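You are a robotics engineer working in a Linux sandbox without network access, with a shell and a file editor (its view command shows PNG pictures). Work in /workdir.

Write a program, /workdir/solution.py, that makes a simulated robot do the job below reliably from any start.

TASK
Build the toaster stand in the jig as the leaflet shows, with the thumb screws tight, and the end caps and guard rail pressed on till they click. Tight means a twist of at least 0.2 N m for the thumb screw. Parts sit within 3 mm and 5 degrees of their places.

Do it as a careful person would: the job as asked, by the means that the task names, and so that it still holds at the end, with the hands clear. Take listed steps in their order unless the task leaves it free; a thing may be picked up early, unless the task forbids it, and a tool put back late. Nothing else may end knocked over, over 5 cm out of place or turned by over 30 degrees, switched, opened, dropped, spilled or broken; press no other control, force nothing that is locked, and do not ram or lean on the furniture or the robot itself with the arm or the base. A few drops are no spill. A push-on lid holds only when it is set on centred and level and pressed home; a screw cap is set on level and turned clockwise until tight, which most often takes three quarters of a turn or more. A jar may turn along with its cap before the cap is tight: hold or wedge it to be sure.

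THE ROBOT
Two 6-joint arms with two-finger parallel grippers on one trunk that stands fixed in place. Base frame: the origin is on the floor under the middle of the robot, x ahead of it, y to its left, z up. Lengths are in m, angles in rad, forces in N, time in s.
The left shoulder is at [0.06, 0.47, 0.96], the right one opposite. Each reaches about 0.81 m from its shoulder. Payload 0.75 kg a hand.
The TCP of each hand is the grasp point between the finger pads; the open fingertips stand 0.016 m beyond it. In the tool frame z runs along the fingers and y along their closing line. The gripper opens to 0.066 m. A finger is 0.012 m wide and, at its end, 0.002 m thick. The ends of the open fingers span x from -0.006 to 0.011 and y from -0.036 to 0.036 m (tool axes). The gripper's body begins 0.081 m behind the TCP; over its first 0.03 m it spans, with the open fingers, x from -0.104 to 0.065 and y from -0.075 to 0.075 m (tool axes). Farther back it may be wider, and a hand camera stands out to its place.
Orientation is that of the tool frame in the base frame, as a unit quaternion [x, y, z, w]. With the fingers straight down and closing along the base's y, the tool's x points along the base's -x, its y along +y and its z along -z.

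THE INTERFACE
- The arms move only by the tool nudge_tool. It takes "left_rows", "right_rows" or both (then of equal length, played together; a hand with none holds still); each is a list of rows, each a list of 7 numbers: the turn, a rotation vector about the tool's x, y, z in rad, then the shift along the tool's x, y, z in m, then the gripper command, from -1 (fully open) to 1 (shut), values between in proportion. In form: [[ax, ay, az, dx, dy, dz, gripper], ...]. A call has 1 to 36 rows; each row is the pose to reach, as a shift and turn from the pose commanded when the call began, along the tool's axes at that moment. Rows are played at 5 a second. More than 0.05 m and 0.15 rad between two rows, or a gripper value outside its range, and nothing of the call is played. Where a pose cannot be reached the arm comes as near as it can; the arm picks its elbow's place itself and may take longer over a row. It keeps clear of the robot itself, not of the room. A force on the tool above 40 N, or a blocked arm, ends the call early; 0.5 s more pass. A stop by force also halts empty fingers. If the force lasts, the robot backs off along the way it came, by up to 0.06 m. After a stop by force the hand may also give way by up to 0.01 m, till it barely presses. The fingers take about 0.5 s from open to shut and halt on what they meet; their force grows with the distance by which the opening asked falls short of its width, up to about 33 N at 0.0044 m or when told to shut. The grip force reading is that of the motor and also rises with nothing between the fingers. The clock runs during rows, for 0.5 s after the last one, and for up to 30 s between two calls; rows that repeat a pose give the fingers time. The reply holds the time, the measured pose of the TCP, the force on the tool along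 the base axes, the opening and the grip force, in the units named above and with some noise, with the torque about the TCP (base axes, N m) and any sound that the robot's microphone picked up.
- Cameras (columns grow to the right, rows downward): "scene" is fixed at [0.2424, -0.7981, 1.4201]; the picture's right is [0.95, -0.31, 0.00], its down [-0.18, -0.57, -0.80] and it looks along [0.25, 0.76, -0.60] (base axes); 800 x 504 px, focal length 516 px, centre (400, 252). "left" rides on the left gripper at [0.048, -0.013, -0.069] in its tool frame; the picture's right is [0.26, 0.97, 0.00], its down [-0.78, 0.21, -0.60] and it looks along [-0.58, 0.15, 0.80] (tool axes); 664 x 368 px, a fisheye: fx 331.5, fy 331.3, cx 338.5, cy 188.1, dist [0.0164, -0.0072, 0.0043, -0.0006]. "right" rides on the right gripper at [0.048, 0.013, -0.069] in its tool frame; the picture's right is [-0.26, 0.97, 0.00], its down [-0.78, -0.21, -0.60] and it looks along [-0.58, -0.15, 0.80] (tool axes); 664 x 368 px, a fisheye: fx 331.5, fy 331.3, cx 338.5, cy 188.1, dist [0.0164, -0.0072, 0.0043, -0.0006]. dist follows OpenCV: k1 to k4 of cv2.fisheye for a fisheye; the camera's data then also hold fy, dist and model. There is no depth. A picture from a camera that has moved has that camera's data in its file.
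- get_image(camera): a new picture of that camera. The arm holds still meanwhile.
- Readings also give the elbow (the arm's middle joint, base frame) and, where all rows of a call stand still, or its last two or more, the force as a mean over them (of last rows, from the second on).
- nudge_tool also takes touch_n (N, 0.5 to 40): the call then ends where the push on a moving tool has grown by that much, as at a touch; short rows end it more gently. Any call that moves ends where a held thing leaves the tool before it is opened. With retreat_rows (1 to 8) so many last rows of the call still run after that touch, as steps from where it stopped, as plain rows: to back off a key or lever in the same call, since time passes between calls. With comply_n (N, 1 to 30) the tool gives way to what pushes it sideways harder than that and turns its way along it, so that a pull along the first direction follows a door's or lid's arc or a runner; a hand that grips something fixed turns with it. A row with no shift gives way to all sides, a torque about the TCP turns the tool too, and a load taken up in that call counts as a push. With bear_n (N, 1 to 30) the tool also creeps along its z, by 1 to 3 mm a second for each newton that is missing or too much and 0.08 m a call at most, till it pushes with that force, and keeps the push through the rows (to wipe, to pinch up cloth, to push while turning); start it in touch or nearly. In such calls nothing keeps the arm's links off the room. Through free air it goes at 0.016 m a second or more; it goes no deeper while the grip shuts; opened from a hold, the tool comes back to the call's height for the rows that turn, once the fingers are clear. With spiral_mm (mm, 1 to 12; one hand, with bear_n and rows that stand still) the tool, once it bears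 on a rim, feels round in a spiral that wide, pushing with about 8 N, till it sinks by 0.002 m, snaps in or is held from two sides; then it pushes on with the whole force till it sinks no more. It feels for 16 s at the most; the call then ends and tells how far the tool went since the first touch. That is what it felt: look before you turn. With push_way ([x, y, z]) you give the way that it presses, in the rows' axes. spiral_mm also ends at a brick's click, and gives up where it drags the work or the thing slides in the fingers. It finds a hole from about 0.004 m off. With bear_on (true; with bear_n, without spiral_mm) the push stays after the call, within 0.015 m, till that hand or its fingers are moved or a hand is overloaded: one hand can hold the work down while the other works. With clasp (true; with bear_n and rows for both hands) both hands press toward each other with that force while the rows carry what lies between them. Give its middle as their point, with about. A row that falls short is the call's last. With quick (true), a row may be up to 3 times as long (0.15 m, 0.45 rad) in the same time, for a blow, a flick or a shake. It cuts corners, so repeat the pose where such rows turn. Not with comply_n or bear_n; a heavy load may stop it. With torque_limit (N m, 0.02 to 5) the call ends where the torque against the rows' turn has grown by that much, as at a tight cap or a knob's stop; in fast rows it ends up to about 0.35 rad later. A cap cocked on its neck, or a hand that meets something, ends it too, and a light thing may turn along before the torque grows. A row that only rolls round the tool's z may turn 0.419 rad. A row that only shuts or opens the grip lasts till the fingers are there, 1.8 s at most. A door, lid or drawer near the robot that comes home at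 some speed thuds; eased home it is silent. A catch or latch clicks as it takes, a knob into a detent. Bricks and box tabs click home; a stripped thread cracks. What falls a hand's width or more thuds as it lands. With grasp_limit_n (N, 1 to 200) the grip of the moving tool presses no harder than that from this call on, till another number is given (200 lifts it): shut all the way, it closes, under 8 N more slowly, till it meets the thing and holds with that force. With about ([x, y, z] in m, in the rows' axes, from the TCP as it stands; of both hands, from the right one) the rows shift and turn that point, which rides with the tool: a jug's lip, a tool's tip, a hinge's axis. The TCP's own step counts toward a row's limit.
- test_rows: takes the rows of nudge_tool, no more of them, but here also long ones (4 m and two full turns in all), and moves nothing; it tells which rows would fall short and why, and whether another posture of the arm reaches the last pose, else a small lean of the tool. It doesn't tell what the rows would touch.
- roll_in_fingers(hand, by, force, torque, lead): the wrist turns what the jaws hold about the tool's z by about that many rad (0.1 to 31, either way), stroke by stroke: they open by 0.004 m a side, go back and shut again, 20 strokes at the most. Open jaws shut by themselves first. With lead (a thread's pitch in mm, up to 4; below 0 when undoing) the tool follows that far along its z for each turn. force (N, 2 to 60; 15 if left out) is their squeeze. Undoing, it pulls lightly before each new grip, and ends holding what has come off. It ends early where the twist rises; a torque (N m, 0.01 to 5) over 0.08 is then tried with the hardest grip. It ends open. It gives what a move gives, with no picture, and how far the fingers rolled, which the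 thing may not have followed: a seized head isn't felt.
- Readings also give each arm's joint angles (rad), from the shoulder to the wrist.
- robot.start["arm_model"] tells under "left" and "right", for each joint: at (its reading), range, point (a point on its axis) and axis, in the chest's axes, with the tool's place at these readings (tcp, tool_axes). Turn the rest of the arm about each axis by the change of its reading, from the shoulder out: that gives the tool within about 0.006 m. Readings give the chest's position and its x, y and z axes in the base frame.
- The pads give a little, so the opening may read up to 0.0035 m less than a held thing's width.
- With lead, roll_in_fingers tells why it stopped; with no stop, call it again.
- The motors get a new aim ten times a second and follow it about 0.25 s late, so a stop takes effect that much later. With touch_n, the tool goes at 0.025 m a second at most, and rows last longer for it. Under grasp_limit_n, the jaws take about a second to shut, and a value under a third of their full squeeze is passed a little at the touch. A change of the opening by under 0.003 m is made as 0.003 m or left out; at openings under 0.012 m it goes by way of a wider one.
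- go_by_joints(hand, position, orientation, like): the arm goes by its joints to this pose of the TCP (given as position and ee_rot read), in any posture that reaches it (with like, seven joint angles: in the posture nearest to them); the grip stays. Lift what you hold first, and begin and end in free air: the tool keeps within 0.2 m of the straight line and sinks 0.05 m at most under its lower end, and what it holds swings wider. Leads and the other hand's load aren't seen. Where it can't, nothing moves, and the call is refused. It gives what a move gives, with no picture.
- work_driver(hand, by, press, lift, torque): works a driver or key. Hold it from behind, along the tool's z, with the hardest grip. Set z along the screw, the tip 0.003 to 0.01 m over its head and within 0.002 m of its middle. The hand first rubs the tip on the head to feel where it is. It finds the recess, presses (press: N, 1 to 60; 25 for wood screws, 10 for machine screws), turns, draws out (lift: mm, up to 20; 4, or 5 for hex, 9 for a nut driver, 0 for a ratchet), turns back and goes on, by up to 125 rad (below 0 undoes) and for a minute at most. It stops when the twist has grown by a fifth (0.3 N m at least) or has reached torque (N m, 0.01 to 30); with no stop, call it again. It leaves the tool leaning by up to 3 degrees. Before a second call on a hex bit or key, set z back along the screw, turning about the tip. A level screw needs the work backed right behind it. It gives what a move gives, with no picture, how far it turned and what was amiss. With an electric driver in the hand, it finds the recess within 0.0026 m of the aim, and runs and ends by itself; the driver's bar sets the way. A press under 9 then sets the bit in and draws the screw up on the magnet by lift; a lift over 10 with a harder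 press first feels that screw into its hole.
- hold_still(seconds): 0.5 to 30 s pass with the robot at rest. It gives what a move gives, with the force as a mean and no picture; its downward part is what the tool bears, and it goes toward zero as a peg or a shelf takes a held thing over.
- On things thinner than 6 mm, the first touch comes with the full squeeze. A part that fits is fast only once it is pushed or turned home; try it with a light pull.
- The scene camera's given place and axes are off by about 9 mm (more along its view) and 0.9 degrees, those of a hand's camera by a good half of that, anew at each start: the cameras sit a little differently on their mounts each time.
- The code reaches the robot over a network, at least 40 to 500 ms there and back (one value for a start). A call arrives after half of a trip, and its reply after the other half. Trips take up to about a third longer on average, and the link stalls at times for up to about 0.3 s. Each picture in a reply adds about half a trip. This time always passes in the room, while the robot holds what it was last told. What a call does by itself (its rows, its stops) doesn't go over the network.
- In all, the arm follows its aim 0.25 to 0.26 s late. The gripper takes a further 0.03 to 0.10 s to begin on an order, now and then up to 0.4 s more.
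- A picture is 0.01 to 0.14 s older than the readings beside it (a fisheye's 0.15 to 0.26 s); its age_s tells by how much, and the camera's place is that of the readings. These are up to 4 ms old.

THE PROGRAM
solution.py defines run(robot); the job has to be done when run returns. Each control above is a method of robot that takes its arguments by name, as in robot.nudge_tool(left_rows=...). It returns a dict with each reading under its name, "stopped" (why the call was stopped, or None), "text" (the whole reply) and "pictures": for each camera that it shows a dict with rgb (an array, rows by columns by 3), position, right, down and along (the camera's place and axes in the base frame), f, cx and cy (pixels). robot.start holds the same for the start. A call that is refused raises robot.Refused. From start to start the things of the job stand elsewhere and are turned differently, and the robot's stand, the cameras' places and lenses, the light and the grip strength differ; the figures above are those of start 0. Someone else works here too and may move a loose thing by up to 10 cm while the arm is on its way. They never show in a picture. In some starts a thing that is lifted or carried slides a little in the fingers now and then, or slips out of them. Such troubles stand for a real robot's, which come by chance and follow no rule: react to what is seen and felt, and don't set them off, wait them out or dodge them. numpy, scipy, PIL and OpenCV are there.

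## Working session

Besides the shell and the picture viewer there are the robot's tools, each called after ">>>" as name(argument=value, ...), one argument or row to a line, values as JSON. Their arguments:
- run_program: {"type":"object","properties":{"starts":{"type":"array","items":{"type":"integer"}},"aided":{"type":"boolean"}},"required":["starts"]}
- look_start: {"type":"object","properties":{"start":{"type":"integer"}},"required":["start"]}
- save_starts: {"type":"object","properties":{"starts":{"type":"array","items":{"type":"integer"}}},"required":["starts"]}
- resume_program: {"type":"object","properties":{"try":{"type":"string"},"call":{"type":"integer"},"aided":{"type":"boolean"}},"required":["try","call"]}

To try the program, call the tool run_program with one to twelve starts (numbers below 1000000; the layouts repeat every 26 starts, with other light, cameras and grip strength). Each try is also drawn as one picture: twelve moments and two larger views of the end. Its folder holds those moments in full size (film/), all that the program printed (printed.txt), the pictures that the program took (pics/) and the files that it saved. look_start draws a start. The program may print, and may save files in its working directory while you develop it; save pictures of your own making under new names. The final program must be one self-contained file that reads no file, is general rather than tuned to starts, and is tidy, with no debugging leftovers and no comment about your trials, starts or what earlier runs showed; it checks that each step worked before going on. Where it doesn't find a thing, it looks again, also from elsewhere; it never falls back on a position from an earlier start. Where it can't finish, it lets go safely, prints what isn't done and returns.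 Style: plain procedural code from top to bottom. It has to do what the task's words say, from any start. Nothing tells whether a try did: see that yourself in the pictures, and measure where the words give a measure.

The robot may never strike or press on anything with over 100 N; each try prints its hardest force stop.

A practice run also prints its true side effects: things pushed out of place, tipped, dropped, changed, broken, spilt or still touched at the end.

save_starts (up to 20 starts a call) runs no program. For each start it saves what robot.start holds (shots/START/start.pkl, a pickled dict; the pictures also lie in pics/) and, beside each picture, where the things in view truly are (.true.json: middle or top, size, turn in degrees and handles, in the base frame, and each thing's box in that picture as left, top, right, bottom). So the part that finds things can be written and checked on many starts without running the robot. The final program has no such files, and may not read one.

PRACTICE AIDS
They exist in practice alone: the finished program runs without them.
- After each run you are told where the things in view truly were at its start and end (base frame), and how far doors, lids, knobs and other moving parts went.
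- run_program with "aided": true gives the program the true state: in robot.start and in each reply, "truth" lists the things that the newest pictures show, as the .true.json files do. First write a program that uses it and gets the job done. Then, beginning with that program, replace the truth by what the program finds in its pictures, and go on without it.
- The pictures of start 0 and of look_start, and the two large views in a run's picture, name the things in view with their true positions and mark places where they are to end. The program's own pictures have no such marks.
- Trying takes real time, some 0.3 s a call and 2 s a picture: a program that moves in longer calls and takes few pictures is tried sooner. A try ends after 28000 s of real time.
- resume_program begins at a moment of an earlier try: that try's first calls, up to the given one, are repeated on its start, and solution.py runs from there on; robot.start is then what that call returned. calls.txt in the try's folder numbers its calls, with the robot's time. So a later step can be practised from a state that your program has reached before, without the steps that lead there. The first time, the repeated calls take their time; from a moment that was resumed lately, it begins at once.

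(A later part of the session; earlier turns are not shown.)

```bash
cd /workdir; cat src/j_grasp.py src/k_seats.py
```

```text
# ---------------------------------------------------------------- choosing grips

MARGINS = (0.009, 0.005)
BACK_OFF = 0.04
HOLDING_TORQUES = np.array([0.45, 0.2, 0.35])
PICK_LIFTS = {"frame": 0.04, "brace": 0.035, "shelf": 0.04, "screw": 0.035, "cap": 0.03, "rail": 0.04, "hook": 0.035}
GRIPS = {}


def pinches(centre, closing, approach, width, tilts, depths, cost=0.0):
    """Grips across a place of a thing (mm), leaning by each tilt about the closing line, either way round."""
    found = []
    for tilt, side, depth in itertools.product(tilts, SIDES, depths):
        R = axes_from(turn(closing * tilt * DEG) @ approach, side * closing)
        found.append((pose((centre - R @ (3, 0, depth)) * MM, R), width * MM, cost + 0.012 * max(depth - 6, 0) ** 2))
    return found


def pinches_of(kind):
    fan, half, ring = range(-90, 91, 10), range(-60, 61, 15), range(-180, 180, 10)
    if kind == "frame":
        top = [pinches((x, 0, 162.5), Y, -Z, 15, fan, [3]) for x in range(-60, 61, 15)]
        return top + [pinches((x, 0, 162.5), Z, y * Y, 15, half, [3], 0.5) for x in (-65, -22, 22, 65) for y in SIDES]
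    if kind == "brace":
        return [pinches((x, 0, 0), turn(X * roll * DEG) @ Y, turn(X * roll * DEG) @ -Z,
                        15 * (np.cos(roll * DEG) + abs(np.sin(roll * DEG))), half, [6, 10], 1.0 * (roll != 0))
                for x in range(-60, 61, 20) for roll in (-55, -45, -35, 0, 35, 45, 55)]
    if kind == "shelf":
        front = [pinches((-97.3, y, z), X, -Z, 14.6, fan, [9], 0.1 * (z - 13)) for y in (-50, 0, 50) for z in (13, 14, 15)]
        return front + [pinches((-78, y, 9), Z, X, 18, half, [4], 0.5) for y in (-25, 25)]
    if kind == "rail":
        return [pinches((x, 0, 61), turn(X * roll * DEG) @ Y, turn(X * roll * DEG) @ -Z, 6, half, [6])
                for x in range(-60, 61, 30) for roll in range(-90, 91, 15)]
    if kind == "screw":
        return [pinches((0, 0, 21), turn(Z * a * DEG) @ X, -Z, 25.2, range(-180, 180, 10), [6, 10]) for a in range(0, 180, 15)]
    if kind == "cap":
        sides = [pinches((0, 0, 10), axis, -Z, 21.8, ring, [8, 11]) for axis in (X, Y)]
        return sides + [pinches((0, 0, 9), Z, X, 18, range(0, 360, 15), [9], 1.0)]
    head = [pinches((-5, 0, 7), axis, -Z, width, ring, [9, 11, 13]) for axis, width in ((X, 19.2), (Y, 13.8))]
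    shank = [pinches((-11, 0, -25), turn(Z * a * DEG) @ X, -Z, 3, range(0, 360, 20), [13], 1.5) for a in range(0, 180, 30)]
    return head + shank + [pinches((-17, 0, -38), Y, Z, 3, range(0, 360, 15), [9], 1.0)]


def grips_of(kind):
    """The poses of the tool on a thing, in the thing's axes, with their widths and how little each is liked."""
    if kind not in GRIPS:
        tools, widths, costs = map(np.array, zip(*itertools.chain(*pinches_of(kind))))
        clear = np.ones(len(tools), bool)
        for arm, back in itertools.product(world.arms.values(), (0, 0.012, 0.025)):
            balls = hand_at(arm, backed(tools, back), widths + 2 * MARGINS[-1])
            clear &= gap_to(balls.reshape(-1, 4), FORMS[kind], np.eye(4)).reshape(len(tools), -1).min(1) > 1.5 * MM
        GRIPS[kind] = Record(tools=tools[clear], widths=widths[clear], costs=costs[clear])
    return GRIPS[kind]


def backed(T, distance):
    return T @ pose((0, 0, -distance))


def raised(T, height):
    return pose(height * Z) @ T


def hand_at(arm, tools, openings):
    """The balls of a hand for many poses, each with its own opening."""
    balls = placed_balls(tools, hand_balls(arm, 0))
    sides = np.repeat([0.5, -0.5, 0], [len(FINGER_BALLS), len(FINGER_BALLS), len(body_balls(1))])
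    balls[..., :3] += sides[:, None] * (tools[:, :3, 1] * openings[:, None])[:, None]
    return balls


def reach_cost(arm, *stages):
    """How hard it is for an arm to pass through poses that lie near each other; infinite if it can't."""
    q = joints_for(arm, np.array(stages), true_shoulder(arm)) - arm.errors[OFFSETS]
    room = leeway(q).min(0)
    cost = 0.6 * ramp(room, 0.3, 0) ** 2 + 1.2 * ramp(q[0, ..., 2], 1.2, 0.42) ** 2 + 0.5 * ramp(q[0, ..., 4], 0.6, 0.15)
    return np.where((room > 0.04) & (np.ptp(q, axis=0).max(-1) < 1), cost, np.inf)


def weight_cost(thing, poses, grips):
    """How near the thing's weight comes to twisting it out of each grip."""
    lever = (inverse(grips) @ np.append(thing.form.points.mean(0), 1))[..., :3]
    torques = 9.81 * thing.mass * np.cross(lever, (poses @ grips)[..., 2, :3])
    return ((torques / HOLDING_TORQUES) ** 2).sum(-1)


def room_cost(arm, tools, widths, lift, placed):
    """How tight it is for the hand to get to these poses and lift from them, and the margin to open the fingers by."""
    def gap(chosen, poses, openings):
        return np.concatenate([room_gap(hand_at(arm, poses[part], openings[part]), placed)
                               for part in np.array_split(chosen, len(chosen) // 300 + 1)])

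    costs, gaps = np.full((len(MARGINS), len(tools)), np.inf), np.full((len(MARGINS), len(tools)), -1.0)
    free = np.arange(len(tools))
    for k in reversed(range(len(MARGINS))):
        gaps[k, free] = gap(free, tools, widths + 2 * MARGINS[k])
        free = free[gaps[k, free] > 0]
    free = np.nonzero(gaps[-1] > 0)[0]
    if len(free):
        links = chain(arm, joints_for(arm, tools[free], true_shoulder(arm)), true_shoulder(arm))
        others = [room_gap(link_balls(links), placed) - 8 * MM]
        others += [gap(free, backed(tools, back), widths + 2 * MARGINS[-1]) for back in (0.012, 0.025, BACK_OFF)]
        others += [gap(free, raised(tools, share * lift), widths) for share in (0.5, 1)]
        gaps[:, free] = np.minimum(gaps[:, free], np.min(others, 0))
        costs = np.where(gaps > 0.3 * MM, 2.5 * ramp(gaps, 7 * MM, 0) ** 2 + 0.3 * ramp(gaps, 0.025, 0), np.inf)
    costs[-1] += 0.3
    return costs.min(0), np.array(MARGINS)[costs.argmin(0)]


def costs_at(arm, thing, grips, poses, lift, chosen=None):
    """For each pose of a thing and each grip, how hard it is to take it or leave it there, and the fingers' margin."""
    poses = np.array(poses)[:, None]
    tools = poses @ grips.tools
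    costs = reach_cost(arm, tools, raised(tools, lift), backed(tools, BACK_OFF)) + weight_cost(thing, poses, grips.tools)
    if chosen is not None:
        costs[:, ~chosen] = np.inf
    margins, (i, k) = np.zeros(costs.shape), np.nonzero(costs < 9)
    if len(i):
        keys = np.round(np.column_stack([tools[i, k, :3].reshape(-1, 12), grips.widths[k]]) * 2000 + 0.123)
        _, first, same = np.unique(keys, axis=0, return_index=True, return_inverse=True)
        room, margin = room_cost(arm, tools[i, k][first], grips.widths[k][first], lift, obstacles([thing]))
        margins[i, k] = margin[same]
        costs[i, k] += room[same]
    return np.where(margins > 0, costs, np.inf), margins


def some_of(costs, count):
    """A mixed choice of the cheaper grips, as a mask."""
    chosen = np.zeros(len(costs), bool)
    chosen[np.argsort(costs - RANDOM.gumbel(size=len(costs)))[:count]] = True
    return chosen & np.isfinite(costs)


def hands_apart(giver, taker, grips, a, b):
    """For pairs of grips on one thing, how near the two hands come to each other."""
    sets = []
    for arm, chosen in ((giver, a), (taker, b)):
        openings = grips.widths[chosen] + 2 * MARGINS[-1]
        balls = hand_at(arm, grips.tools[chosen], openings - MARGINS[-1])[:, ::2]
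        sets.append((balls, hand_at(arm, backed(grips.tools[chosen], 0.015), openings)[:, 1::2]))
    ours, theirs = (np.concatenate(pair, 1).astype(np.float32) for pair in sets)
    flat = theirs.reshape(-1, 4)
    return np.array([((cdist(flat[:, :3], balls[:, :3]) - balls[:, 3]).min(1) - flat[:, 3]).reshape(len(b), -1).min(1)
                     for balls in ours])


def hand_over_plan(thing, grips, giver, start, end):
    """The cheapest way to pass a thing to the other hand: its cost, both grips' numbers and the pose in the air."""
    taker = other_arm(giver)
    a, b = (np.nonzero(some_of(costs, 45))[0] for costs in (start, end))
    if not len(a) or not len(b):
        return np.inf, None, None, None
    gaps = hands_apart(giver, taker, grips, a, b)
    pairs = start[a, None] + end[b] + np.where(gaps > 3 * MM, 2 * ramp(gaps, 0.025, 0) ** 2, np.inf)
    poses = np.tile(np.eye(4), (600, 1, 1, 1))
    lean = RANDOM.normal(size=(600, 3)) * (1, 1, 0) * (0.8 if thing.mass < 0.08 else 0.1)
    poses[:, 0, :3, :3] = Rotation.from_rotvec(lean).as_matrix() @ spin(RANDOM.uniform(-np.pi, np.pi, 600), 2)
    poses[:, 0, :3, 3] = RANDOM.uniform((0.33, -0.15, 0.9), (0.52, 0.15, 1.15), (600, 3))
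    poses[:, 0, :3, 3] -= poses[:, 0, :3, :3] @ grips.tools[a, :3, 3].mean(0)
    poses = poses[room_gap(placed_balls(poses[:, 0], thing.form.balls), obstacles([thing])) > 0.03]
    ours, theirs = (reach_cost(arm, poses @ tools, backed(poses @ tools, BACK_OFF)) + weight_cost(thing, poses, tools)
                    for arm, tools in ((giver, grips.tools[a]), (taker, grips.tools[b])))
    total = pairs + ours[:, :, None] + theirs[:, None] + 2 * poses[:, :, 2, 3, None] - 2
    for h, i, k in zip(*np.unravel_index(np.argsort(total, None)[:300:3], total.shape)):
        if np.isfinite(total[h, i, k]):
            balls = [arm_balls(arm, true_links(arm, readings_for(arm, poses[h, 0] @ grips.tools[n])), 0.03)
                     for arm, n in ((giver, a[i]), (taker, b[k]))]
            forearms = min(ball_gap(balls[0][-6:], balls[1]), ball_gap(balls[1][-6:], balls[0]))
            if min(forearms, room_gap(np.vstack(balls), obstacles([thing]))) > 0.025:
                return total[h, i, k], a[i], b[k], poses[h, 0]
    return np.inf, None, None, None


def stations_for(thing):
    """Poses in which a small thing can be left on the shelf, to be taken anew."""
    shelves = [shelf for shelf in things_of("shelf") if shelf.done]
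    rests = {"cap": [np.eye(3), turn(np.pi / 2 * X), turn(-np.pi / 2 * X), turn(np.pi / 2 * Y), turn(-np.pi / 2 * Y)],
             "hook": RESTS["hook"][2:], "screw": [turn(69 * DEG * axis) for axis in (X, Y, -X, -Y)]}.get(thing.kind, [])
    poses = []
    for shelf, rest, y, yaw in itertools.product(shelves, rests, (-0.06, 0.06), range(0, 360, 30)):
        T = pose(R=turn(yaw * DEG * Z) @ rest)
        T[:2, 3] = (-0.03, y) - middle_of(thing.form, T)[:2]
        T[2, 3] = 0.004 - carry(T, thing.form.corners)[:, 2].min()
        poses.append(place(shelf) @ T)
    return [T for T in poses if room_gap(placed_balls(T, thing.form.balls), obstacles([thing, *shelves])) > 0.015]


def plan_move(thing, goals, shunned=()):
    """The next leg of the easiest way of a thing to one of its goals, or None: two grips and what lies between."""
    grips, arms, holder = grips_of(thing.kind), list(world.arms.values()), in_hand(thing)
    if holder:
        grips = joined(Record(tools=inverse(thing.pose)[None], widths=[holder.width], costs=[holder.grip_cost]), grips)
    starts, ends, plans = {}, {}, []
    for arm in arms:
        if holder:
            costs = np.where((np.arange(len(grips.costs)) == 0) & (arm is holder), 0, np.inf)[None]
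            margins = np.full(costs.shape, MARGINS[-1])
        else:
            costs, margins = costs_at(arm, thing, grips, [place(thing)], PICK_LIFTS[thing.kind])
        for grip in shunned:
            costs += 2 * ramp(np.abs(grips.tools - grip.tool)[:, :3, :3].max((1, 2)), 0.6, 0) * (grip.arm is arm and not holder)
        starts[arm.name] = Record(costs=costs[0] + grips.costs, margins=margins[0])
        costs, margins = costs_at(arm, thing, grips, goals, DEPTHS[thing.kind] + 0.012)
        ends[arm.name] = Record(costs=costs.min(0) + 2 * grips.costs, goals=costs.argmin(0), margins=margins)

    def grip(arm, k, margin):
        return Record(arm=arm, tool=grips.tools[k], width=grips.widths[k], cost=grips.costs[k], margin=margin)

    def add_plan(way, cost, arm, k, last_arm, last, between=None, margin=None):
        goal = ends[last_arm.name].goals[last]
        plans.append(Record(way=way, cost=cost, first=grip(arm, k, starts[arm.name].margins[k]), between=between, goal=goal,
                            last=grip(last_arm, last, margin or ends[last_arm.name].margins[goal, last])))

    def good_enough():
        return min(plan.cost for plan in plans) < 2.5 + 2 * bool(holder)

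    for arm in arms:
        total = starts[arm.name].costs + ends[arm.name].costs - grips.costs
        add_plan("direct", total.min(), arm, total.argmin(), arm, total.argmin())
    for arm in [] if good_enough() else arms:
        cost, a, b, T = hand_over_plan(thing, grips, arm, starts[arm.name].costs, ends[other_arm(arm).name].costs)
        if T is not None:
            add_plan("hand over", cost + (3 if thing.kind in SMALL else 1.5), arm, a, other_arm(arm), b, T)
    stations = [] if good_enough() else stations_for(thing)
    if stations:
        onward = np.min([(costs_at(arm, thing, grips, stations, 0.03, some_of(ends[arm.name].costs, 25))[0]
                          + ends[arm.name].costs).min(1) for arm in arms], 0)
        stations = [stations[k] for k in np.argsort(onward)[:30]]
        for arm in arms:
            costs, margins = costs_at(arm, thing, grips, stations, 0.03, some_of(starts[arm.name].costs, 40))
            total = 0.5 * costs + starts[arm.name].costs + np.sort(onward)[:30, None]
            s, k = np.unravel_index(total.argmin(), total.shape)
            add_plan("put down", total[s, k] + 1, arm, k, arm, k, stations[s], margins[s, k])
    best = min(plans, key=lambda plan: plan.cost)
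    return best if np.isfinite(best.cost) else None


# ---------------------------------------------------------------- where the parts belong

# For each kind: how deep it sinks from first touch to its seat, and the points of it that have to find their holes.
DEPTHS = {"frame": 0.036, "brace": 0.018, "shelf": 0.012, "screw": 0.012, "cap": 0.015, "rail": 0.013, "hook": 0.0165}
TIPS = {"frame": [(x * POST_X, 0, 0) for x in SIDES], "brace": [(x * 120, 0, -7.5) for x in SIDES],
        "shelf": [(0, y * FRAME_Y, 0) for y in SIDES], "screw": [(0, 0, -12)], "cap": oblong(0, 0, 8, 8, 0),
        "rail": [(x * BUSH_Y, 0, 0) for x in SIDES], "hook": oblong(0, 0, 2.7, 5.1, -16.5)}
TURNS = {"brace": 2, "rail": 2, "cap": 4, "screw": 24}


def seat(kind, name, base, at, yaw=0):
    """A place for a part on a base thing, in mm and degrees."""
    return Record(kind=kind, name=name, base=base, pose=pose(np.multiply(at, MM), turn(yaw * DEG * Z)), thing=None, pins=None)


def mounted(kind):
    return [each.thing for each in world.seats if each.kind == kind and each.thing]


def seats_for(kind):
    """The places of one step of the leaflet, the farthest from the robot first."""
    jig, names = things_of("jig")[0], {-1: "right", 1: "left"}
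    if kind == "frame":
        return [seat(kind, f"{names[y]} side frame", jig, (0, y * FRAME_Y, 12), 90 + 90 * y) for y in (1, -1)]
    frames = sorted(mounted("frame"), key=lambda frame: place(frame)[1, 3])
    if kind == "brace":
        seats = [seat(kind, f"{name} cross brace", jig, (x, 0, 68.5), 90) for name, x in zip(("back", "middle", "front"), BRACE_X)]
        for each, x in zip(seats, BRACE_X):
            each.pins = [(frames[0], (x, 20, 56.5)), (frames[1], (-x, 20, 56.5))]
        return seats
    if kind == "shelf":
        seats = [seat(kind, "shelf", jig, (0, 0, 182))]
        seats[0].pins = [(frame, (0, 0, 170)) for frame in frames]
        return seats
    corners = [(x, y, f"{row} {names[y]}") for x, row in ((1, "back"), (-1, "front")) for y in SIDES]
    if kind == "cap":
        return [seat(kind, name + " end cap", frames[y > 0], (-y * x * POST_X, 0, 190)) for x, y, name in corners]
    shelf = mounted("shelf")[0]
    if kind == "screw":
        return [seat(kind, name + " thumb screw", shelf, (x * SCREW_X, y * FRAME_Y, 4)) for x, y, name in corners]
    if kind == "rail":
        return [seat(kind, "guard rail", shelf, (BUSH_X, 0, 4), 90)]
    return [seat(kind, f"hook {k + 3}", shelf, (POCKET_X, k * POCKET_PITCH, 18)) for k in range(-2, 3)]


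def goal_of(seat, turns=0):
    """The pose of a part in its seat; a part that spans the frames goes by where their pins truly are."""
    T = place(seat.base) @ seat.pose
    if seat.pins:
        a, b = (carry(place(frame), np.multiply(point, MM)) for frame, point in seat.pins)
        T = turned(pose((a + b) / 2, T[:3, :3]), np.cross(place(seat.base)[:3, 1], unit(b - a)))
    return T @ pose(R=turn(2 * np.pi * turns / TURNS.get(seat.kind, 1) * Z))


def plan_for(thing, seats, shunned=()):
    options = [(seat, turns) for seat in seats for turns in range(TURNS.get(thing.kind, 1))]
    plan = plan_move(thing, [goal_of(*option) for option in options], shunned)
    if plan and plan.way != "put down":
        plan.seat, plan.turns = options[plan.goal]
    return plan
```

```bash
cd /workdir; cat src/l_hands.py src/m_job.py devx.py solution.py
```

```text
# ---------------------------------------------------------------- taking and leaving

def landmarks():
    return [thing for thing in world.things if thing.kind not in SMALL and not in_hand(thing)]


def look_at(camera, *things):
    """Take a picture and fit the large things and these to it; gives the view."""
    return look(camera, [*(other for other in landmarks() if not any(other is thing for thing in things)), *things])


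def shows(view, thing, least_fit=0.55):
    fit, count = view.fits[thing.name]
    return fit >= least_fit and count >= 12


def doubt_between(thing, other, points):
    """How unsure the places of some of a thing's points are, sideways, as seen from another body."""
    T, rates = place(thing), rates_between(thing, other)
    sideways = [(step_at(T[:3, 3], point) @ rates)[3:5] for point in carry(T, points)]
    return max(np.sqrt(np.linalg.eigvalsh(J @ world.spread @ J.T)[-1]) for J in sideways)


def unsettle(thing, turn_deg, shift_mm):
    """A thing at rest may have been pushed about a little."""
    loosen(thing, size_of((0.15 * turn_deg, 0.15 * turn_deg, turn_deg), (shift_mm, shift_mm, 0.15 * shift_mm)),
           middle_of(thing.form, place(thing)))


def let_slip(thing, turn_deg, shift_mm):
    """A held thing may have turned about the closing line and slid between the pads."""
    tool = place(thing.parent)
    spread = size_of((0.4 * turn_deg, turn_deg, 0.4 * turn_deg), (shift_mm, 0.3 * shift_mm, shift_mm))
    loosen(thing, both(tool[:3, :3]) @ spread @ both(tool[:3, :3]).T, carry(tool, (0.003, 0, 0.006)))


def clear_away(arm):
    """Get an idle arm out of the way."""
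    if not arm.held:
        park(arm)


def go_to(arm, T, speed=1.0, **limits):
    """Travel to a pose; if the other arm is in the way, it makes room."""
    q = readings_for(arm, T)
    if leeway(q) < -0.05:
        return False
    other = other_arm(arm)
    if not other.held and ball_gap(arm_balls(arm, true_links(arm, q), 0.05), arm_balls(other, true_links(other), 0.05)) < FAR:
        park(other)
    if travel(arm, q, speed, **limits):
        return True
    clear_away(other)
    return travel(arm, q, speed, **{**limits, "wanted": 0.012})


def holds(arm):
    return arm.opening > 0.6 * arm.width - 2.5 * MM and not arm.opening > 1.45 * arm.width + 3 * MM


def close_on(thing, grip):
    """Go for a thing and shut the fingers on it; gives what went wrong, or None."""
    arm, pads = grip.arm, [(0.003, 0, 0.008)]
    arm.grip = grip_for(grip.width + 2 * grip.margin)
    if not go_to(arm, backed(place(thing) @ grip.tool, BACK_OFF)):
        return "no way there"
    if in_hand(thing):
        let_slip(thing, 1.5, 1.5)
    else:
        unsettle(thing, 1.5 if thing.kind in SMALL else 0.4, 1.5)
    view = look_at(arm.name, thing)
    trace("pre-grasp", thing.name, view.fits[thing.name], snap(view))  #D
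    if not shows(view, thing) and view.fits[thing.name][1] >= 12:
        return "not there"
    for back, tolerance in ((0.02, 1.5 * MM), (0, 1.2 * MM)):
        target = backed(place(thing) @ grip.tool, back)
        if not bring(arm, target, pads, target[:3, 2], tolerance, 3):
            break
        if back:
            view = look_at(arm.name, thing)
            trace("near", view.fits[thing.name], snap(view))  #D
    else:
        set_grip(arm, 1.0)
        arm.width, arm.grip_cost = grip.width, grip.cost
        trace("shut", arm.opening / MM, "of", grip.width / MM)  #D
        if holds(arm):
            return None
    let_go(arm, grip.width + 2 * grip.margin)
    return "missed"


def note_held(arm, thing, grip):
    """The fingers have drawn the thing between them."""
    attach(thing, arm)
    arm.held, wanted = thing, inverse(grip.tool)
    let_slip(thing, 1.5, 1)
    pad = np.array([0.003, 0, 0.006])
    step = step_at(thing.pose[:3, 3], pad) @ step_between(thing.pose, wanted)
    rates = np.zeros((3, len(world.spread)))
    rates[:, thing.slot] = step_at(thing.pose[:3, 3], pad)[[0, 2, 4]]
    world.spread[thing.slot, thing.slot] += np.diag([step[0], 0, step[2], 0, step[4], 0]) ** 2
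    learn(rates, step[[0, 2, 4]], np.diag([1.5 * DEG, 1.5 * DEG, 0.5 * MM]) ** 2)


def let_go(arm, opening, parent=None, spread=None):
    """Open the fingers and back off along them."""
    thing = arm.held
    if thing:
        attach(thing, parent)
        loosen(thing, size_of(1.5, 1.5) if spread is None else spread, middle_of(thing.form, place(thing)))
    arm.held = None
    set_grip(arm, grip_for(opening))
    glide(arm, backed(arm.pose, BACK_OFF))


def way_out(thing):
    """The first shift that lifts a thing most freely from among the others."""
    ways = [Z] + [unit((np.cos(a), np.sin(a), rise)) for rise in (2, 0.8) for a in np.arange(8) * np.pi / 4]
    arm, placed = in_hand(thing), obstacles([thing])
    balls = np.vstack([placed_balls(place(thing), thing.form.balls), placed_balls(arm.pose, hand_balls(arm, arm.opening))])
    before = room_gap(balls[:, None], placed)
    steps = np.linspace(0.15, 1, 7) * PICK_LIFTS[thing.kind]
    rubbing = [np.maximum(np.minimum(before, 2 * MM) - room_gap((balls + np.append(way, 0) * steps[:, None, None])[:, :, None], placed),
                          0).max(1).sum() + 0.01 * (1 - way[2]) for way in ways]
    return ways[int(np.argmin(rubbing))] * PICK_LIFTS[thing.kind] if thing.kind in ("hook", "screw") else Z * PICK_LIFTS[thing.kind]


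def see_held(arm):
    """Find how the held thing sits in the fingers."""
    for turn_deg, shift_mm in ((1.5, 1.5), (6, 5)):
        let_slip(arm.held, turn_deg, shift_mm)
        view = look_at(arm.name, arm.held)
        trace("held", view.fits[arm.held.name], in_hand_text(arm), snap(view))  #D
        if shows(view, arm.held) or view.fits[arm.held.name][1] < 12:
            return True
    return False


def pick_up(thing, grip):
    """Gives what went wrong, or None."""
    arm = grip.arm
    trouble = close_on(thing, grip)
    if trouble:
        return trouble
    thing.home = place(thing)
    note_held(arm, thing, grip)
    glide(arm, shifted(arm.pose, way_out(thing)), speed=0.25)
    trace("lifted", arm.opening / MM, "miss", arm.miss * 1000)  #D
    for other in world.things:
        if not other.done and other is not thing and norm(middle_of(other.form, place(other)) - thing.home[:3, 3]) < 0.2:
            unsettle(other, 0.3, 0.7)
    if not holds(arm):
        let_go(arm, grip.width + 2 * grip.margin)
        return "lost"
    see_held(arm)
    return None


def carry_to(arm, T):
    """Carry the held thing to a pose; a heavy one goes slowly and nearly level."""
    heavy = arm.held.mass > 0.15
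    limits = {"most_tilt": 25 * DEG} if heavy else {}
    return go_to(arm, T @ inverse(arm.held.pose), 0.6 if heavy else 0.9, **limits) and holds(arm)


def pass_over(thing, plan):
    """Pass a thing from one hand to the other in the air; gives what went wrong, or None."""
    giver, taker = plan.first.arm, plan.last.arm
    if not carry_to(giver, plan.between):
        return "no way there"
    see_held(giver)
    grip = Record(**{**vars(plan.last), "margin": MARGINS[thing.kind in SMALL]})
    trouble = close_on(thing, grip)
    if trouble:
        return trouble
    giver.held = None
    set_grip(giver, grip_for(giver.width + 2 * grip.margin))
    note_held(taker, thing, grip)
    glide(giver, backed(giver.pose, BACK_OFF))
    park(giver)
    see_held(taker)
    return None


def put_down(arm, T, margin):
    """Leave the held thing at rest in a pose; gives what went wrong, or None."""
    thing = arm.held
    if not carry_to(arm, raised(T, 0.03)):
        return "no way there"
    see_held(arm)
    bring(arm, raised(T, 0.008) @ inverse(thing.pose), thing.pose[None, :3, 3], -Z, 2 * MM, 2)
    glide(arm, raised(T, -0.001) @ inverse(thing.pose), free=False)
    let_go(arm, arm.width + 2 * margin, spread=size_of(4, 2))
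    return None


# ---------------------------------------------------------------- fitting a part into its seat

def gauge(arm, seat, least):
    """Look, also with the other hand, until it is sure enough how the held part stands to its seat."""
    thing, other, eyes = arm.held, other_arm(arm), []
    tips = np.multiply(TIPS[thing.kind], MM)
    see_held(arm)
    for count in range(3):
        trace("doubt", doubt_between(thing, seat.base, tips) / MM)  #D
        if count >= least and doubt_between(thing, seat.base, tips) < 0.6 * MM:
            break
        points = np.vstack([carry(place(thing), tips), carry(raised(goal_of(seat), DEPTHS[thing.kind]), tips)])
        near, far = (0.1, 0.22) if thing.kind in SMALL else (0.2, 0.38)
        if go_to_see(other, points, near, far, eyes, 10 * DEG):
            view = look_at(other.name, thing)
            trace("observer", view.fits[thing.name], view.fits[seat.base.name], in_hand_text(arm), snap(view))  #D
            eyes.append(view.pose[:3, 3])


def height_over(thing, goal):
    tips = np.multiply(TIPS[thing.kind], MM)
    return carry(inverse(goal) @ place(thing), tips)[:, 2].mean() - tips[:, 2].mean()


def wiggle(arm, target, radius, twist=0.0):
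    """Go round a pose in a widening and narrowing spiral."""
    size = np.sin(np.linspace(0.25, 1, 24) * np.pi)
    around = np.arange(24) * np.pi / 4
    poses = [turned(shifted(target, radius * s * np.array([np.cos(a), np.sin(a), 0])), twist * s * np.sin(0.6 * a) * Z)
             for s, a in zip(size, around)]
    follow(arm, readings_for(arm, poses), free=False)


def sink(arm, seat, turns):
    """Lower the held part into its seat; False if it stays on top."""
    thing, depth = arm.held, DEPTHS[seat.kind]
    goal = goal_of(seat, turns)
    tips = carry(thing.pose, np.multiply(TIPS[thing.kind], MM))

    def tool_at(height):
        return raised(goal, height) @ inverse(thing.pose)

    bring(arm, tool_at(depth + 0.004), tips, -Z, 0.9 * MM, 5)
    height = depth + 0.004
    while height > SUNK[seat.kind]:
        lower = max(height - (0.01 if height > depth else 0.008), SUNK[seat.kind])
        glide(arm, tool_at(lower), start=tool_at(height), speed=0.15, free=False)
        height = lower
        trace("sink", height / MM, "is", height_over(thing, goal) / MM, off_target(arm, tool_at(height), tips, -Z)[0] / MM, arm.opening / MM)  #D
        for radius in (2.5 * MM, 4.5 * MM, None):
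            if height_over(thing, goal) < max(height, 0) + 3 * MM:
                break
            if radius is None:
                return False
            wiggle(arm, tool_at(height), radius, 0.3 * radius / max(np.ptp(tips, axis=0).max() / 2, 0.02))
            trace("wiggled", height_over(thing, goal) / MM)  #D
    return True


SUNK = {"frame": -0.003, "brace": -0.003, "shelf": -0.003, "screw": 0.003, "cap": 0.002, "rail": 0.002, "hook": -0.002}


def mount(plan):
    """Bring the held part into its seat and leave it there; gives what went wrong, or None."""
    arm, seat = plan.last.arm, plan.seat
    thing, hover = arm.held, DEPTHS[seat.kind] + 0.012
    if not carry_to(arm, raised(goal_of(seat, plan.turns), hover)):
        return "no way there"
    mark_point("hover")  #D
    for attempt in range(4):
        gauge(arm, seat, 1 if attempt or thing.kind not in SMALL else 0)
        if sink(arm, seat, plan.turns):
            break
        glide(arm, raised(goal_of(seat, plan.turns), hover) @ inverse(thing.pose), free=False)
        if not holds(arm):
            return "lost"
    else:
        return "stuck"
    glide(arm, arm.pose, free=False)
    let_go(arm, arm.width + 2 * plan.last.margin, seat.base)
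    view = look_at(arm.name, thing)
    trace("left", view.fits[thing.name], step_between(goal_of(seat, plan.turns), place(thing)) * np.repeat([1 / DEG, 1 / MM], 3), snap(view))  #D
    seat.thing, thing.done = thing, True
    return None


# ---------------------------------------------------------------- the job

def first_look():
    """Find the jig in the pictures of the start."""
    views = [picture_of(camera, world.robot.start) for camera in ("scene", *HANDS)]
    for view in views[1:]:
        measure_fingers(view)
    jig = add_thing("jig", jig_from(views), size_of((0.02, 0.02, 4), (20, 20, 0.1)))
    for view in views * 2:
        measure_things(view, [jig])
    return jig


def search_in(kinds, views, low, high, pitch):
    tones = sorted({tone for kind in kinds for tone in CUES[kind]})
    field = field_of(views, tones, low, high, pitch)
    return {kind: take_in(kind, views, field) for kind in kinds}


def survey():
    """Look the table over, first from high above, and find the parts and their trays."""
    jig = first_look()
    J, views = jig.pose.copy(), []
    leaflet = (shape([box(300, 0, 140, 260, 0, 330, "plain")]), J)
    world.walls = [leaflet, (shape([box(0, 0, 400, 900, 0, 230, "plain")]), J)]
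    park(world.arms["left"])
    for arm in reversed(world.arms.values()):
        views += views_of(arm, carry(J, (-0.03, 0, 0.02)), 2, 0.3, 0.42, lowest=50 * DEG)
        views += views_of(arm, carry(J, (-0.09, -0.36 * arm.sign, 0.06)), 3, 0.3, 0.42, lowest=50 * DEG)
        park(arm)
    views.append(look("scene"))
    for view in views:
        measure_things(view, [jig])
    for kinds, top in ((("shelf", "frame"), 0.22), (("brace",), 0.06), (("frame tray", "shelf tray", "small tray"), 0.07),
                       (("rail",), 0.08)):
        search_in(kinds, views, (0.22, J[1, 3] - 0.62, TABLE + 0.002), J[:3, 3] + (0.17, 0.62, top), 0.005)
    world.walls = [leaflet, (shape([box(-200, 0, 100, 220, 0, 65, "plain")]), J)]
    close = []
    for arm in reversed(world.arms.values()):
        close += views_of(arm, carry(J, (-0.2, -0.09 * arm.sign, 0.02)), 3, 0.19, 0.26, lowest=55 * DEG)
        park(arm)
    for kinds in (("cap", "screw"), ("hook",)):
        search_in(kinds, close + views[:-1], J[:3, 3] + (-0.31, -0.25, 0.002), J[:3, 3] + (-0.06, 0.25, 0.09), 0.0025)
    world.walls = [leaflet]


def fit_one(kind, seats):
    """Get one more part of a kind into one of these seats."""
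    thing, shunned = None, []
    for _ in range(6):
        mark_point(kind)  #D
        held = [arm.held for arm in world.arms.values() if arm.held]
        plans = [(plan_for(each, seats, shunned), each) for each in held or things_of(kind) if not each.done]
        plans = [(plan, each) for plan, each in plans if plan]
        if not plans:
            trace("no plan")  #D
            return False
        plan, thing = min(plans, key=lambda pair: pair[0].cost)
        trace("PLAN", thing.name, plan_text(thing, plan))  #D
        if not in_hand(thing):
            trouble = pick_up(thing, plan.first)
        elif plan.way == "hand over":
            trouble = pass_over(thing, plan)
        elif plan.way == "put down":
            trouble = put_down(plan.first.arm, plan.between, plan.last.margin)
        else:
            trouble = mount(plan)
        if trouble:
            trace("TROUBLE", trouble)  #D
            return False
        if thing.done:
            return True
    return False


def build(last=None):
    for kind in DEPTHS:
        if not any(seat.kind == kind for seat in world.seats):
            world.seats += seats_for(kind)
        for _ in range(COUNTS[kind]):
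            free = [seat for seat in world.seats if seat.kind == kind and not seat.thing]
            if free and not fit_one(kind, free if kind == "hook" else free[:1]):
                return
        if kind == last: return  #D
# dev helpers, exec'd after final.py
import pickle,time,sys,json
np.set_printoptions(precision=3,suppress=True,linewidth=200)
class Rec:
    def __init__(s,robot,out='calls.pkl'):
        s.r=robot;s.start=robot.start;s.Refused=robot.Refused;s.f=open(out,'wb');s.n=0;s.truth=robot.start.get('truth');s.put(('start',{},dict(robot.start)))
    def put(s,x): pickle.dump(x,s.f);s.f.flush()
    def __getattr__(s,k):
        def f(**kw):
            s.n+=1;Rec.beat=time.time()
            r=getattr(s.r,k)(**kw);s.put((k,kw,dict(r)));s.last=r;Rec.beat=time.time()
            if r.get('stopped') or 'heard' in r.get('text',''): trace('!!',k,r.get('stopped'),[l for l in r['text'].split('\n') if 'heard' in l])
            if r.get('truth'): s.truth=r['truth']
            return r
        return f
def load_calls(run):
    f=open(run if run.endswith('pkl') else f'/workdir/runs/{run}/calls.pkl','rb');out=[]
    while True:
        try: out.append(pickle.load(f))
        except EOFError: return out
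def notes(r): return [l for l in r['text'].split('\n') if not any(k in l for k in('_position','_ee_rot','force:','_torque','_opening','angles','_elbow','chest','time:','allow'))]
def rz(a): return turn(Z*a*DEG)
def tool(az=0,tilt=0,roll=0): return rz(az)@turn(-Y*tilt*DEG)@np.diag([-1.,1,-1])@rz(-roll)
def truth_things(truth):
    ts=truth['things'] if isinstance(truth,dict) else truth
    return ts
def shots_truth(s):
    out={}
    for c in ('scene','left','right'):
        for t in json.load(open(f'/workdir/shots/{s%26}/pics/000_{c}.true.json'))['things']: out[(t['name'],tuple(t['centre']))]=t
    return sorted(out.values(),key=lambda t:(t['name'],t['centre'][1]))
def init_truth(ts,small=True):
    sp=size_of((.05,.05,.5),(.5,.5,.2));tr=size_of((.05,.05,1),(3,3,.1))
    by=lambda n:[t for t in ts if t['name']==n]
    t=by('assembly jig')[0];jig=add_thing('jig',pose((*t['centre'][:2],.74),rz(t['yaw']%180-90)),size_of((.01,.01,.3),(.3,.3,.05)))
    fs=sorted(by('side frame'),key=lambda t:-t['centre'][1])
    add_thing('frame tray',pose((*fs[0]['centre'][:2],.74),rz(fs[0]['yaw']-90)),tr)
    for t in fs: add_thing('frame',pose((*t['centre'][:2],.7484),rz(t['yaw']-90))@pose((0,-.009,0)),size_of(.5,(.5,.5,.2)))
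    for t in by('cross brace'): add_thing('brace',pose(t['centre'],rz(t['yaw'])),size_of((.3,.3+t['tilt'],.5),.5))
    t=by('steel shelf')[0];add_thing('shelf tray',pose((*t['centre'][:2],.74),rz(t['yaw'])),tr)
    add_thing('shelf',pose((*t['centre'][:2],.7605),rz(t['yaw']+90))@pose((.0065,0,0)),sp)
    for t in by('guard rail'): add_thing('rail',pose((*t['centre'][:2],.7485),rz(t['yaw'])),size_of(1,.5))
    c=by('end cap')+by('thumb screw')
    tray=add_thing('small tray',jig.pose@pose((-.242,0,0)),size_of((.05,.05,3),(10,15,.1)))
    if small:
        for t in by('utensil hook'):
            if t['tilt']<5: add_thing('hook',pose(t['centre'],rz(t['yaw']+90))@pose((.014,0,.015)),size_of(2,1))
        for t in by('thumb screw'):
            if t['tilt']<5: add_thing('screw',pose(t['centre'])@pose((0,0,-.0075)),size_of(1,1))
        for t in by('end cap'):
            if t['tilt']<5: add_thing('cap',pose(t['centre'],rz(t['yaw']+90))@pose((0,0,-.0095)),size_of(1,1))
    world.walls=[(shape([box(300,0,140,260,0,330,'plain')]),jig.pose.copy())]
def overlay(view,things=None,sc=1.4,hands=False,text=''):
    im=np.ascontiguousarray((255*(view.rgb[:,:,::-1]/255.)**.7).astype(np.uint8));im=cv2.resize(im,None,fx=sc,fy=sc,interpolation=cv2.INTER_CUBIC)
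    hul=thing_hulls()
    L=[outline(view,t.form,place(t),hul,view.hulls,5) for t in (things or world.things)]
    if view.camera in world.arms: L+=[outline(view,FINGER_LINES[s],finger_place(world.arms[view.camera],s),spacing=6) for s in SIDES]
    for l in L:
        for u,r in zip(l.pixels,l.rim): cv2.circle(im,(int((u[0]+.5)*sc*4-2),int((u[1]+.5)*sc*4-2)),3,(0,255,0) if r else (0,0,255),-1,cv2.LINE_AA,2)
    if hands:
        for a in world.arms.values():
            if a.name!=view.camera:
                for b in arm_balls(a,true_links(a),a.opening):
                    u=pixels_of(view,b[:3]);d=b[:3]-view.pose[:3,3]
                    if d@view.pose[:3,2]>.02: cv2.circle(im,(int(u[0]*sc),int(u[1]*sc)),int(b[3]/norm(d)*view.focal[0]*sc),(255,128,0),1,cv2.LINE_AA)
    cv2.putText(im,text,(5,20),0,.6,(255,0,255),2)
    return im
def sheet(ims,out='/workdir/v/c.png',cols=2):
    ims=[cv2.resize(i,(int(ims[0].shape[0]*i.shape[1]/i.shape[0]),ims[0].shape[0])) if i.shape!=ims[0].shape else i for i in ims];w=max(i.shape[1] for i in ims)
    ims=[np.pad(i,((0,0),(0,w-i.shape[1]),(0,0))) for i in ims]
    while len(ims)%cols: ims.append(ims[0]*0)
    cv2.imwrite(out,np.vstack([np.hstack(ims[i:i+cols]) for i in range(0,len(ims),cols)]))
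def errs(a):
    e=a.errors;return f'off {e[:6]/DEG} give {e[6:12]/DEG} shift {e[12:15]/MM} drift {e[15:18]/DEG} {e[18:]/MM}'
def which_start():
    import os,re
    return int(re.search(r'start(\d+)',os.getcwd()).group(1))

def watchdog(seconds,idle=240):
    import threading,faulthandler
    t0=time.time()
    def w():
        while True:
            time.sleep(2)
            if time.time()-t0>seconds or time.time()-Rec.beat>idle:
                print('WATCHDOG',time.time()-t0,flush=True);faulthandler.dump_traceback(file=sys.__stderr__);os._exit(3)
    Rec.beat=time.time();threading.Thread(target=w,daemon=True).start()

# ---- logging, snapshots, checkpoints
import os
def _f(x):
    if isinstance(x,(float,np.floating)): return '%.2f'%x if abs(x)<10 else '%.1f'%x
    if isinstance(x,np.ndarray): return '['+' '.join('%.1f'%v for v in x.ravel())+']'
    if isinstance(x,(tuple,list)): return '('+' '.join(map(_f,x))+')'
    return str(x)
T0=time.time();LOG=None
def trace(*a):
    global LOG
    if LOG is None: LOG=open('log.txt','w')
    r=world.robot;LOG.write('%d %.0f/%.0f %s\n'%(getattr(r,'n',0),time.time()-T0,time.process_time(),' '.join(map(_f,a))));LOG.flush()
def snap(view):
    n=getattr(world.robot,'n',0);os.makedirs('snap',exist_ok=True)
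    cv2.imwrite('snap/%d.jpg'%n,overlay(view,text=str(n)),[cv2.IMWRITE_JPEG_QUALITY,88]);return ''
def in_hand_text(arm):
    t=arm.held;G=inverse(t.pose)
    if not hasattr(t,'G0') or t.G0[0] is not arm: t.G0=(arm,t.pose.copy())
    s=step_at(t.G0[1][:3,3],np.array([.003,0,.006]))@step_between(t.G0[1],t.pose);return _f(np.r_[s[:3]/DEG,s[3:]/MM])+' op %.1f'%(arm.opening/MM)
def grip_text(g,P):
    T=P@g.tool;z=T[:3,2];return '%s t%.0f az%.0f m%.0f %s'%(g.arm.name[0],np.arccos(-z[2])/DEG,np.arctan2(z[1],z[0])/DEG,g.margin/MM,np.round(g.tool[:3,3]/MM).astype(int))
def plan_text(th,p):
    return '%s %.2f %s -> %s %s'%(p.way,p.cost,grip_text(p.first,place(th)),grip_text(p.last,p.between if p.way=='put down' else goal_of(p.seat,p.turns)),getattr(getattr(p,'seat',None),'name',''))
def _forms(): return {**{('F',k):v for k,v in FORMS.items()},('R',):world.robot}
def mark_point(label=''):
    r=world.robot
    if not isinstance(r,Rec): return
    ids={id(v):k for k,v in _forms().items()}
    class P(pickle.Pickler):
        def persistent_id(s,o): return ids.get(id(o))
    os.makedirs('ck',exist_ok=True);rd=world.reading;world.reading={k:v for k,v in rd.items() if k!='pictures'}
    with open('ck/%d.pkl'%r.n,'wb') as f: P(f).dump(vars(world))
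    trace('CK',label)
def resume(robot,run,call):
    fs=_forms();fs[('R',)]=robot
    class U(pickle.Unpickler):
        def persistent_load(s,k): return fs[tuple(k)]
    vars(world).update(U(open(f'/workdir/runs/{run}/ck/{call}.pkl','rb')).load())
    if robot is not None: robot.n=call
def DEBUG(kind,e,good): trace('find',kind,'*' if good else '-',middle_of(FORMS[kind],e.pose)*1000,'tilt',np.arccos(e.pose[2,2])/DEG,'fit',e.fit,'score',e.score)
exec(open('/workdir/final.py').read());exec(open('/workdir/devx.py').read())
def run(robot):
    watchdog(1500);robot=Rec(robot);set_up(robot)
    survey()
    build('shelf')
    mark_point('end')
```

```bash
cd /workdir; cat t12.py t13.py lg.py t11.py; cat runs/012_start10/log.txt; ls runs/012_start10
```

```text
exec(open('/workdir/final.py').read());exec(open('/workdir/devx.py').read())
def trace(*a): print(*map(_f,a))
def snap(v): return ''
import cProfile,pstats
def prof(f,n=14):
    p=cProfile.Profile();r=p.runcall(f);pstats.Stats(p).sort_stats('tottime').print_stats(n);return r
# replay the survey of a run offline with the present finder
exec(open('/workdir/t12.py').read())
def replay_survey(run):
    calls=load_calls(run)
    class F: start=calls[0][2]
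    set_up(F);jig=first_look();J=jig.pose.copy();views=[]
    it=iter(calls[1:])
    def until(f):
        out=[]
        for k,kw,r in it:
            if k!='get_image': take_reading(r);continue
            out.append(picture_of(kw['camera'],r));measure_things(out[-1],world.things)
            if f(out): break
        return out
    views=until(lambda o:o[-1].camera=='scene')
    for v in views: measure_things(v,[jig])
    for kinds, top in ((("shelf", "frame"), 0.22), (("brace",), 0.06), (("frame tray", "shelf tray", "small tray"), 0.07),(("rail",), 0.08)):
        search_in(kinds, views, (0.22, J[1, 3] - 0.62, TABLE + 0.002), J[:3, 3] + (0.17, 0.62, top), 0.005)
    close=until(lambda o:len(o)==6)
    for kinds in (("cap", "screw"), ("hook",)):
        search_in(kinds, close + views[:-1], J[:3, 3] + (-0.31, -0.25, 0.002), J[:3, 3] + (-0.06, 0.25, 0.09), 0.0025)
    return views,close
if __name__=='__main__':
  def DEBUG(kind,e,good): print(kind[:2]+('*' if good else '-')+'%.2f/%d'%(e.fit,e.count)+('t%.0f'%(np.arccos(e.pose[2,2])/DEG) if kind in SMALL else ''),end=' ')
  for run in sys.argv[1:]:
    t=time.time();print(run,end=' ');replay_survey(run);print([(k,len(things_of(k))) for k in COUNTS if len(things_of(k))!=COUNTS[k]],'%.0fs'%(time.time()-t))
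# lg.py RUN n1 n2 ... : sheet of snaps
import sys,cv2,numpy as np
ims=[cv2.imread(f'/workdir/runs/{sys.argv[1]}/snap/{n}.jpg') for n in sys.argv[2:]]
ims=[cv2.resize(i,(930,515)) for i in ims if i is not None]
if len(ims)>6: ims=[cv2.resize(i,(640,354),interpolation=cv2.INTER_AREA) for i in ims]
c=2 if len(ims)<=6 else 3
while len(ims)%c: ims.append(ims[0]*0)
cv2.imwrite('/workdir/v/c.png',np.vstack([np.hstack(ims[i:i+c]) for i in range(0,len(ims),c)]))
exec(open('/workdir/final.py').read());exec(open('/workdir/devx.py').read())
def trace(*a): pass
def world_of(s):
    class F: start=pickle.load(open(f'/workdir/shots/{s}/start.pkl','rb'))
    set_up(F);world.seats=[];ts=shots_truth(s);init_truth(ts,False);tray=things_of('small tray')[0];sp=size_of(1,1)
    for k in ('cap','screw'):
        for T in seats_of(k): add_thing(k,T,sp)
    for t in ts:
        if t['name']=='utensil hook':
            R=np.eye(3) if t['tilt']<20 else turn(np.pi*X) if t['tilt']>170 else turn(RANDOM.choice([-1,1])*83*DEG*X)
            R=rz(t['yaw']+90)@R;add_thing('hook',pose(np.array(t['centre'])-R@(-.014,0,-.015),R),sp)
desc=lambda th,g,P:grip_text(g,P)
if __name__=='__main__':
  V='-v' in sys.argv
  for s in [int(a) for a in sys.argv[1:] if a[0]!='-']:
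    world_of(s);t0=time.time();line=''
    for kind in DEPTHS:
        seats=seats_for(kind);world.seats+=seats;line+=' '+kind+':'
        for _ in seats:
            free=[e for e in seats if not e.thing];todo=[t for t in things_of(kind) if not t.done]
            if not todo: break
            th=todo[0];t=time.time();p=plan_for(th,free if kind=='hook' else free[:1])
            line+=' '+('%s%.1f'%(p.way[0],p.cost) if p else 'XXX')
            if V and p: print(kind,p.way,'%.2f'%p.cost,desc(th,p.first,place(th)),'->',desc(th,p.last,p.between if p.way=='put down' else goal_of(p.seat,p.turns)),'%.1fs'%(time.time()-t))
            e=getattr(p,'seat',free[0]);e.thing=th;th.done=True;set_place(th,goal_of(e),size_of(1,1))
    print(s,(things_of('jig')[0].pose[:2,3]*1000).astype(int),line,'%.0fs'%(time.time()-t0),flush=True)
27 44/5 find shelf * [470.1 75.6 772.0] tilt 0.20 fit 0.78 score 0.37
27 45/6 find frame * [469.6 -674.4 852.4] tilt 0.02 fit 0.77 score 0.44
27 46/7 find frame * [469.4 -608.9 852.6] tilt 0.28 fit 0.80 score 0.38
27 46/8 find brace - [531.6 88.2 749.1] tilt 1.79 fit 0.00 score 0.72
27 47/8 find brace * [534.3 58.2 749.5] tilt 1.01 fit 0.70 score 0.71
27 48/9 find brace - [498.3 102.8 750.4] tilt 0.27 fit 0.61 score 0.68
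27 48/9 find brace * [454.9 93.1 749.6] tilt 0.71 fit 0.68 score 0.62
27 49/10 find brace - [535.2 44.6 752.5] tilt 1.52 fit 0.66 score 0.60
27 50/12 find frame tray * [469.3 -578.2 754.1] tilt 0.02 fit 0.82 score 0.36
27 51/13 find shelf tray * [470.1 103.7 754.9] tilt 0.17 fit 0.85 score 0.44
27 52/14 find small tray * [342.2 -238.0 769.7] tilt 0.05 fit 0.79 score 0.37
27 55/16 find rail * [470.2 219.2 781.3] tilt 0.09 fit 0.80 score 0.20
41 85/21 find cap * [311.0 -311.5 759.5] tilt 1.28 fit 0.80 score 0.72
41 86/22 find cap * [311.2 -353.5 759.2] tilt 178.7 fit 0.64 score 0.71
41 88/23 find cap * [311.2 -269.4 760.7] tilt 2.27 fit 0.83 score 0.72
41 88/24 find cap * [323.8 -428.2 752.3] tilt 90.5 fit 0.80 score 0.62
41 90/26 find screw * [309.6 -176.8 772.2] tilt 1.25 fit 0.81 score 0.36
41 91/27 find screw * [359.6 -63.3 758.0] tilt 97.7 fit 0.70 score 0.32
41 92/28 find screw * [283.3 -127.8 760.5] tilt 105.7 fit 0.77 score 0.28
41 93/29 find screw * [304.8 -50.9 751.1] tilt 65.4 fit 0.79 score 0.28
41 98/34 find hook * [357.7 -224.1 755.7] tilt 84.2 fit 0.84 score 0.47
41 99/35 find hook * [371.0 -99.3 756.6] tilt 83.9 fit 0.76 score 0.43
41 101/36 find hook * [372.5 -399.9 755.0] tilt 81.4 fit 0.84 score 0.40
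41 102/38 find hook * [368.0 -287.1 785.9] tilt 1.86 fit 0.85 score 0.36
41 104/40 find hook * [366.9 -187.4 785.8] tilt 1.68 fit 0.80 score 0.31
41 104/40 CK frame
41 105/41 PLAN frame 2 direct 0.31 r t20 az180 m9 [ 19   0 164] -> r t20 az0 m9 [ 19   0 164] left side frame
43 118/41 pre-grasp frame 2 (0.82 422) 
44 119/41 bring 0.44 0.53
45 120/41 near (0.81 432) 
46 121/41 bring 0.79 -0.66
47 122/41 shut 14.5 of 15.0
48 125/41 lifted 14.5 miss [-0.7 0.6 2.8 1.9 -0.1 -0.3]
49 126/42 held (0.78 165) [0.0 0.0 0.0 0.0 0.0 0.0] op 14.5 
49 126/42 CK frame
49 126/42 PLAN frame 2 direct 0.23 r t20 az179 m5 [ 20   0 163] -> r t20 az-1 m9 [ 20   0 163] left side frame
51 137/43 CK hover
52 138/43 held (0.83 106) [-0.1 0.2 0.4 -0.2 -0.1 0.8] op 14.5 
52 138/43 doubt 0.70
54 142/43 observer (0.80 354) (0.81 298) [-0.2 0.1 0.5 -0.6 -0.3 1.8] op 14.5 
54 142/43 doubt 0.50
55 144/43 bring 1.13 -0.63
56 145/43 bring 2.07 0.15
57 146/43 bring 0.68 1.44
58 148/43 sink 30.0 is 30.8 0.40 14.5
59 149/43 sink 22.0 is 24.1 0.77 14.5
60 151/43 sink 14.0 is 14.0 0.34 14.5
61 153/43 sink 6.00 is 6.56 0.49 14.5
62 154/43 sink -2.00 is 1.62 0.68 14.5
63 156/43 sink -3.00 is 1.58 1.12 14.5
67 161/43 left (0.82 333) [0.1 0.1 0.1 -0.3 0.5 1.4] 
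67 161/43 CK frame
67 162/44 PLAN frame 1 direct 0.01 r t20 az1 m9 [  2   0 166] -> r t20 az0 m9 [  2   0 166] right side frame
70 172/47 pre-grasp frame 1 (0.87 299) 
71 173/47 bring 0.92 -0.75
72 174/47 near (0.86 418) 
73 175/47 bring 0.84 0.24
74 176/47 shut 14.5 of 15.0
75 178/48 lifted 14.5 miss [0.1 1.2 1.1 -0.6 -2.4 7.6]
76 179/48 held (0.87 146) [0.0 0.0 0.0 0.0 0.0 0.0] op 14.5 
76 179/48 CK frame
76 180/48 PLAN frame 1 direct 0.00 r t20 az0 m5 [  1   0 166] -> r t20 az-0 m9 [  1   0 166] right side frame
77 186/49 CK hover
78 187/49 held (0.84 152) [-0.0 -0.0 -0.1 0.0 -0.0 0.0] op 14.5 
78 187/49 doubt 0.73
82 204/53 observer (0.73 413) (0.83 266) [0.0 0.0 -0.1 -0.0 0.0 0.0] op 14.5 
82 204/53 doubt 0.58
83 205/53 bring 1.40 0.01
84 207/53 bring 1.42 -0.35
85 208/53 bring 2.60 2.27
86 210/53 bring 0.60 -1.40
87 211/53 sink 30.0 is 30.4 0.89 14.5
88 213/53 sink 22.0 is 22.6 0.76 14.5
89 215/53 sink 14.0 is 14.6 0.89 14.5
90 217/53 sink 6.00 is 6.59 0.93 14.5
91 218/53 sink -2.00 is 0.73 1.93 14.5
92 220/53 sink -3.00 is 0.72 2.08 14.5
96 226/53 left (0.88 155) [0.5 0.1 0.1 0.1 1.0 0.3] 
96 226/53 CK brace
96 227/54 no plan
96 227/54 CK end
calls.pkl
calls.txt
ck
film
film.png
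log.txt
pics
printed.txt
snap
solution.py
```

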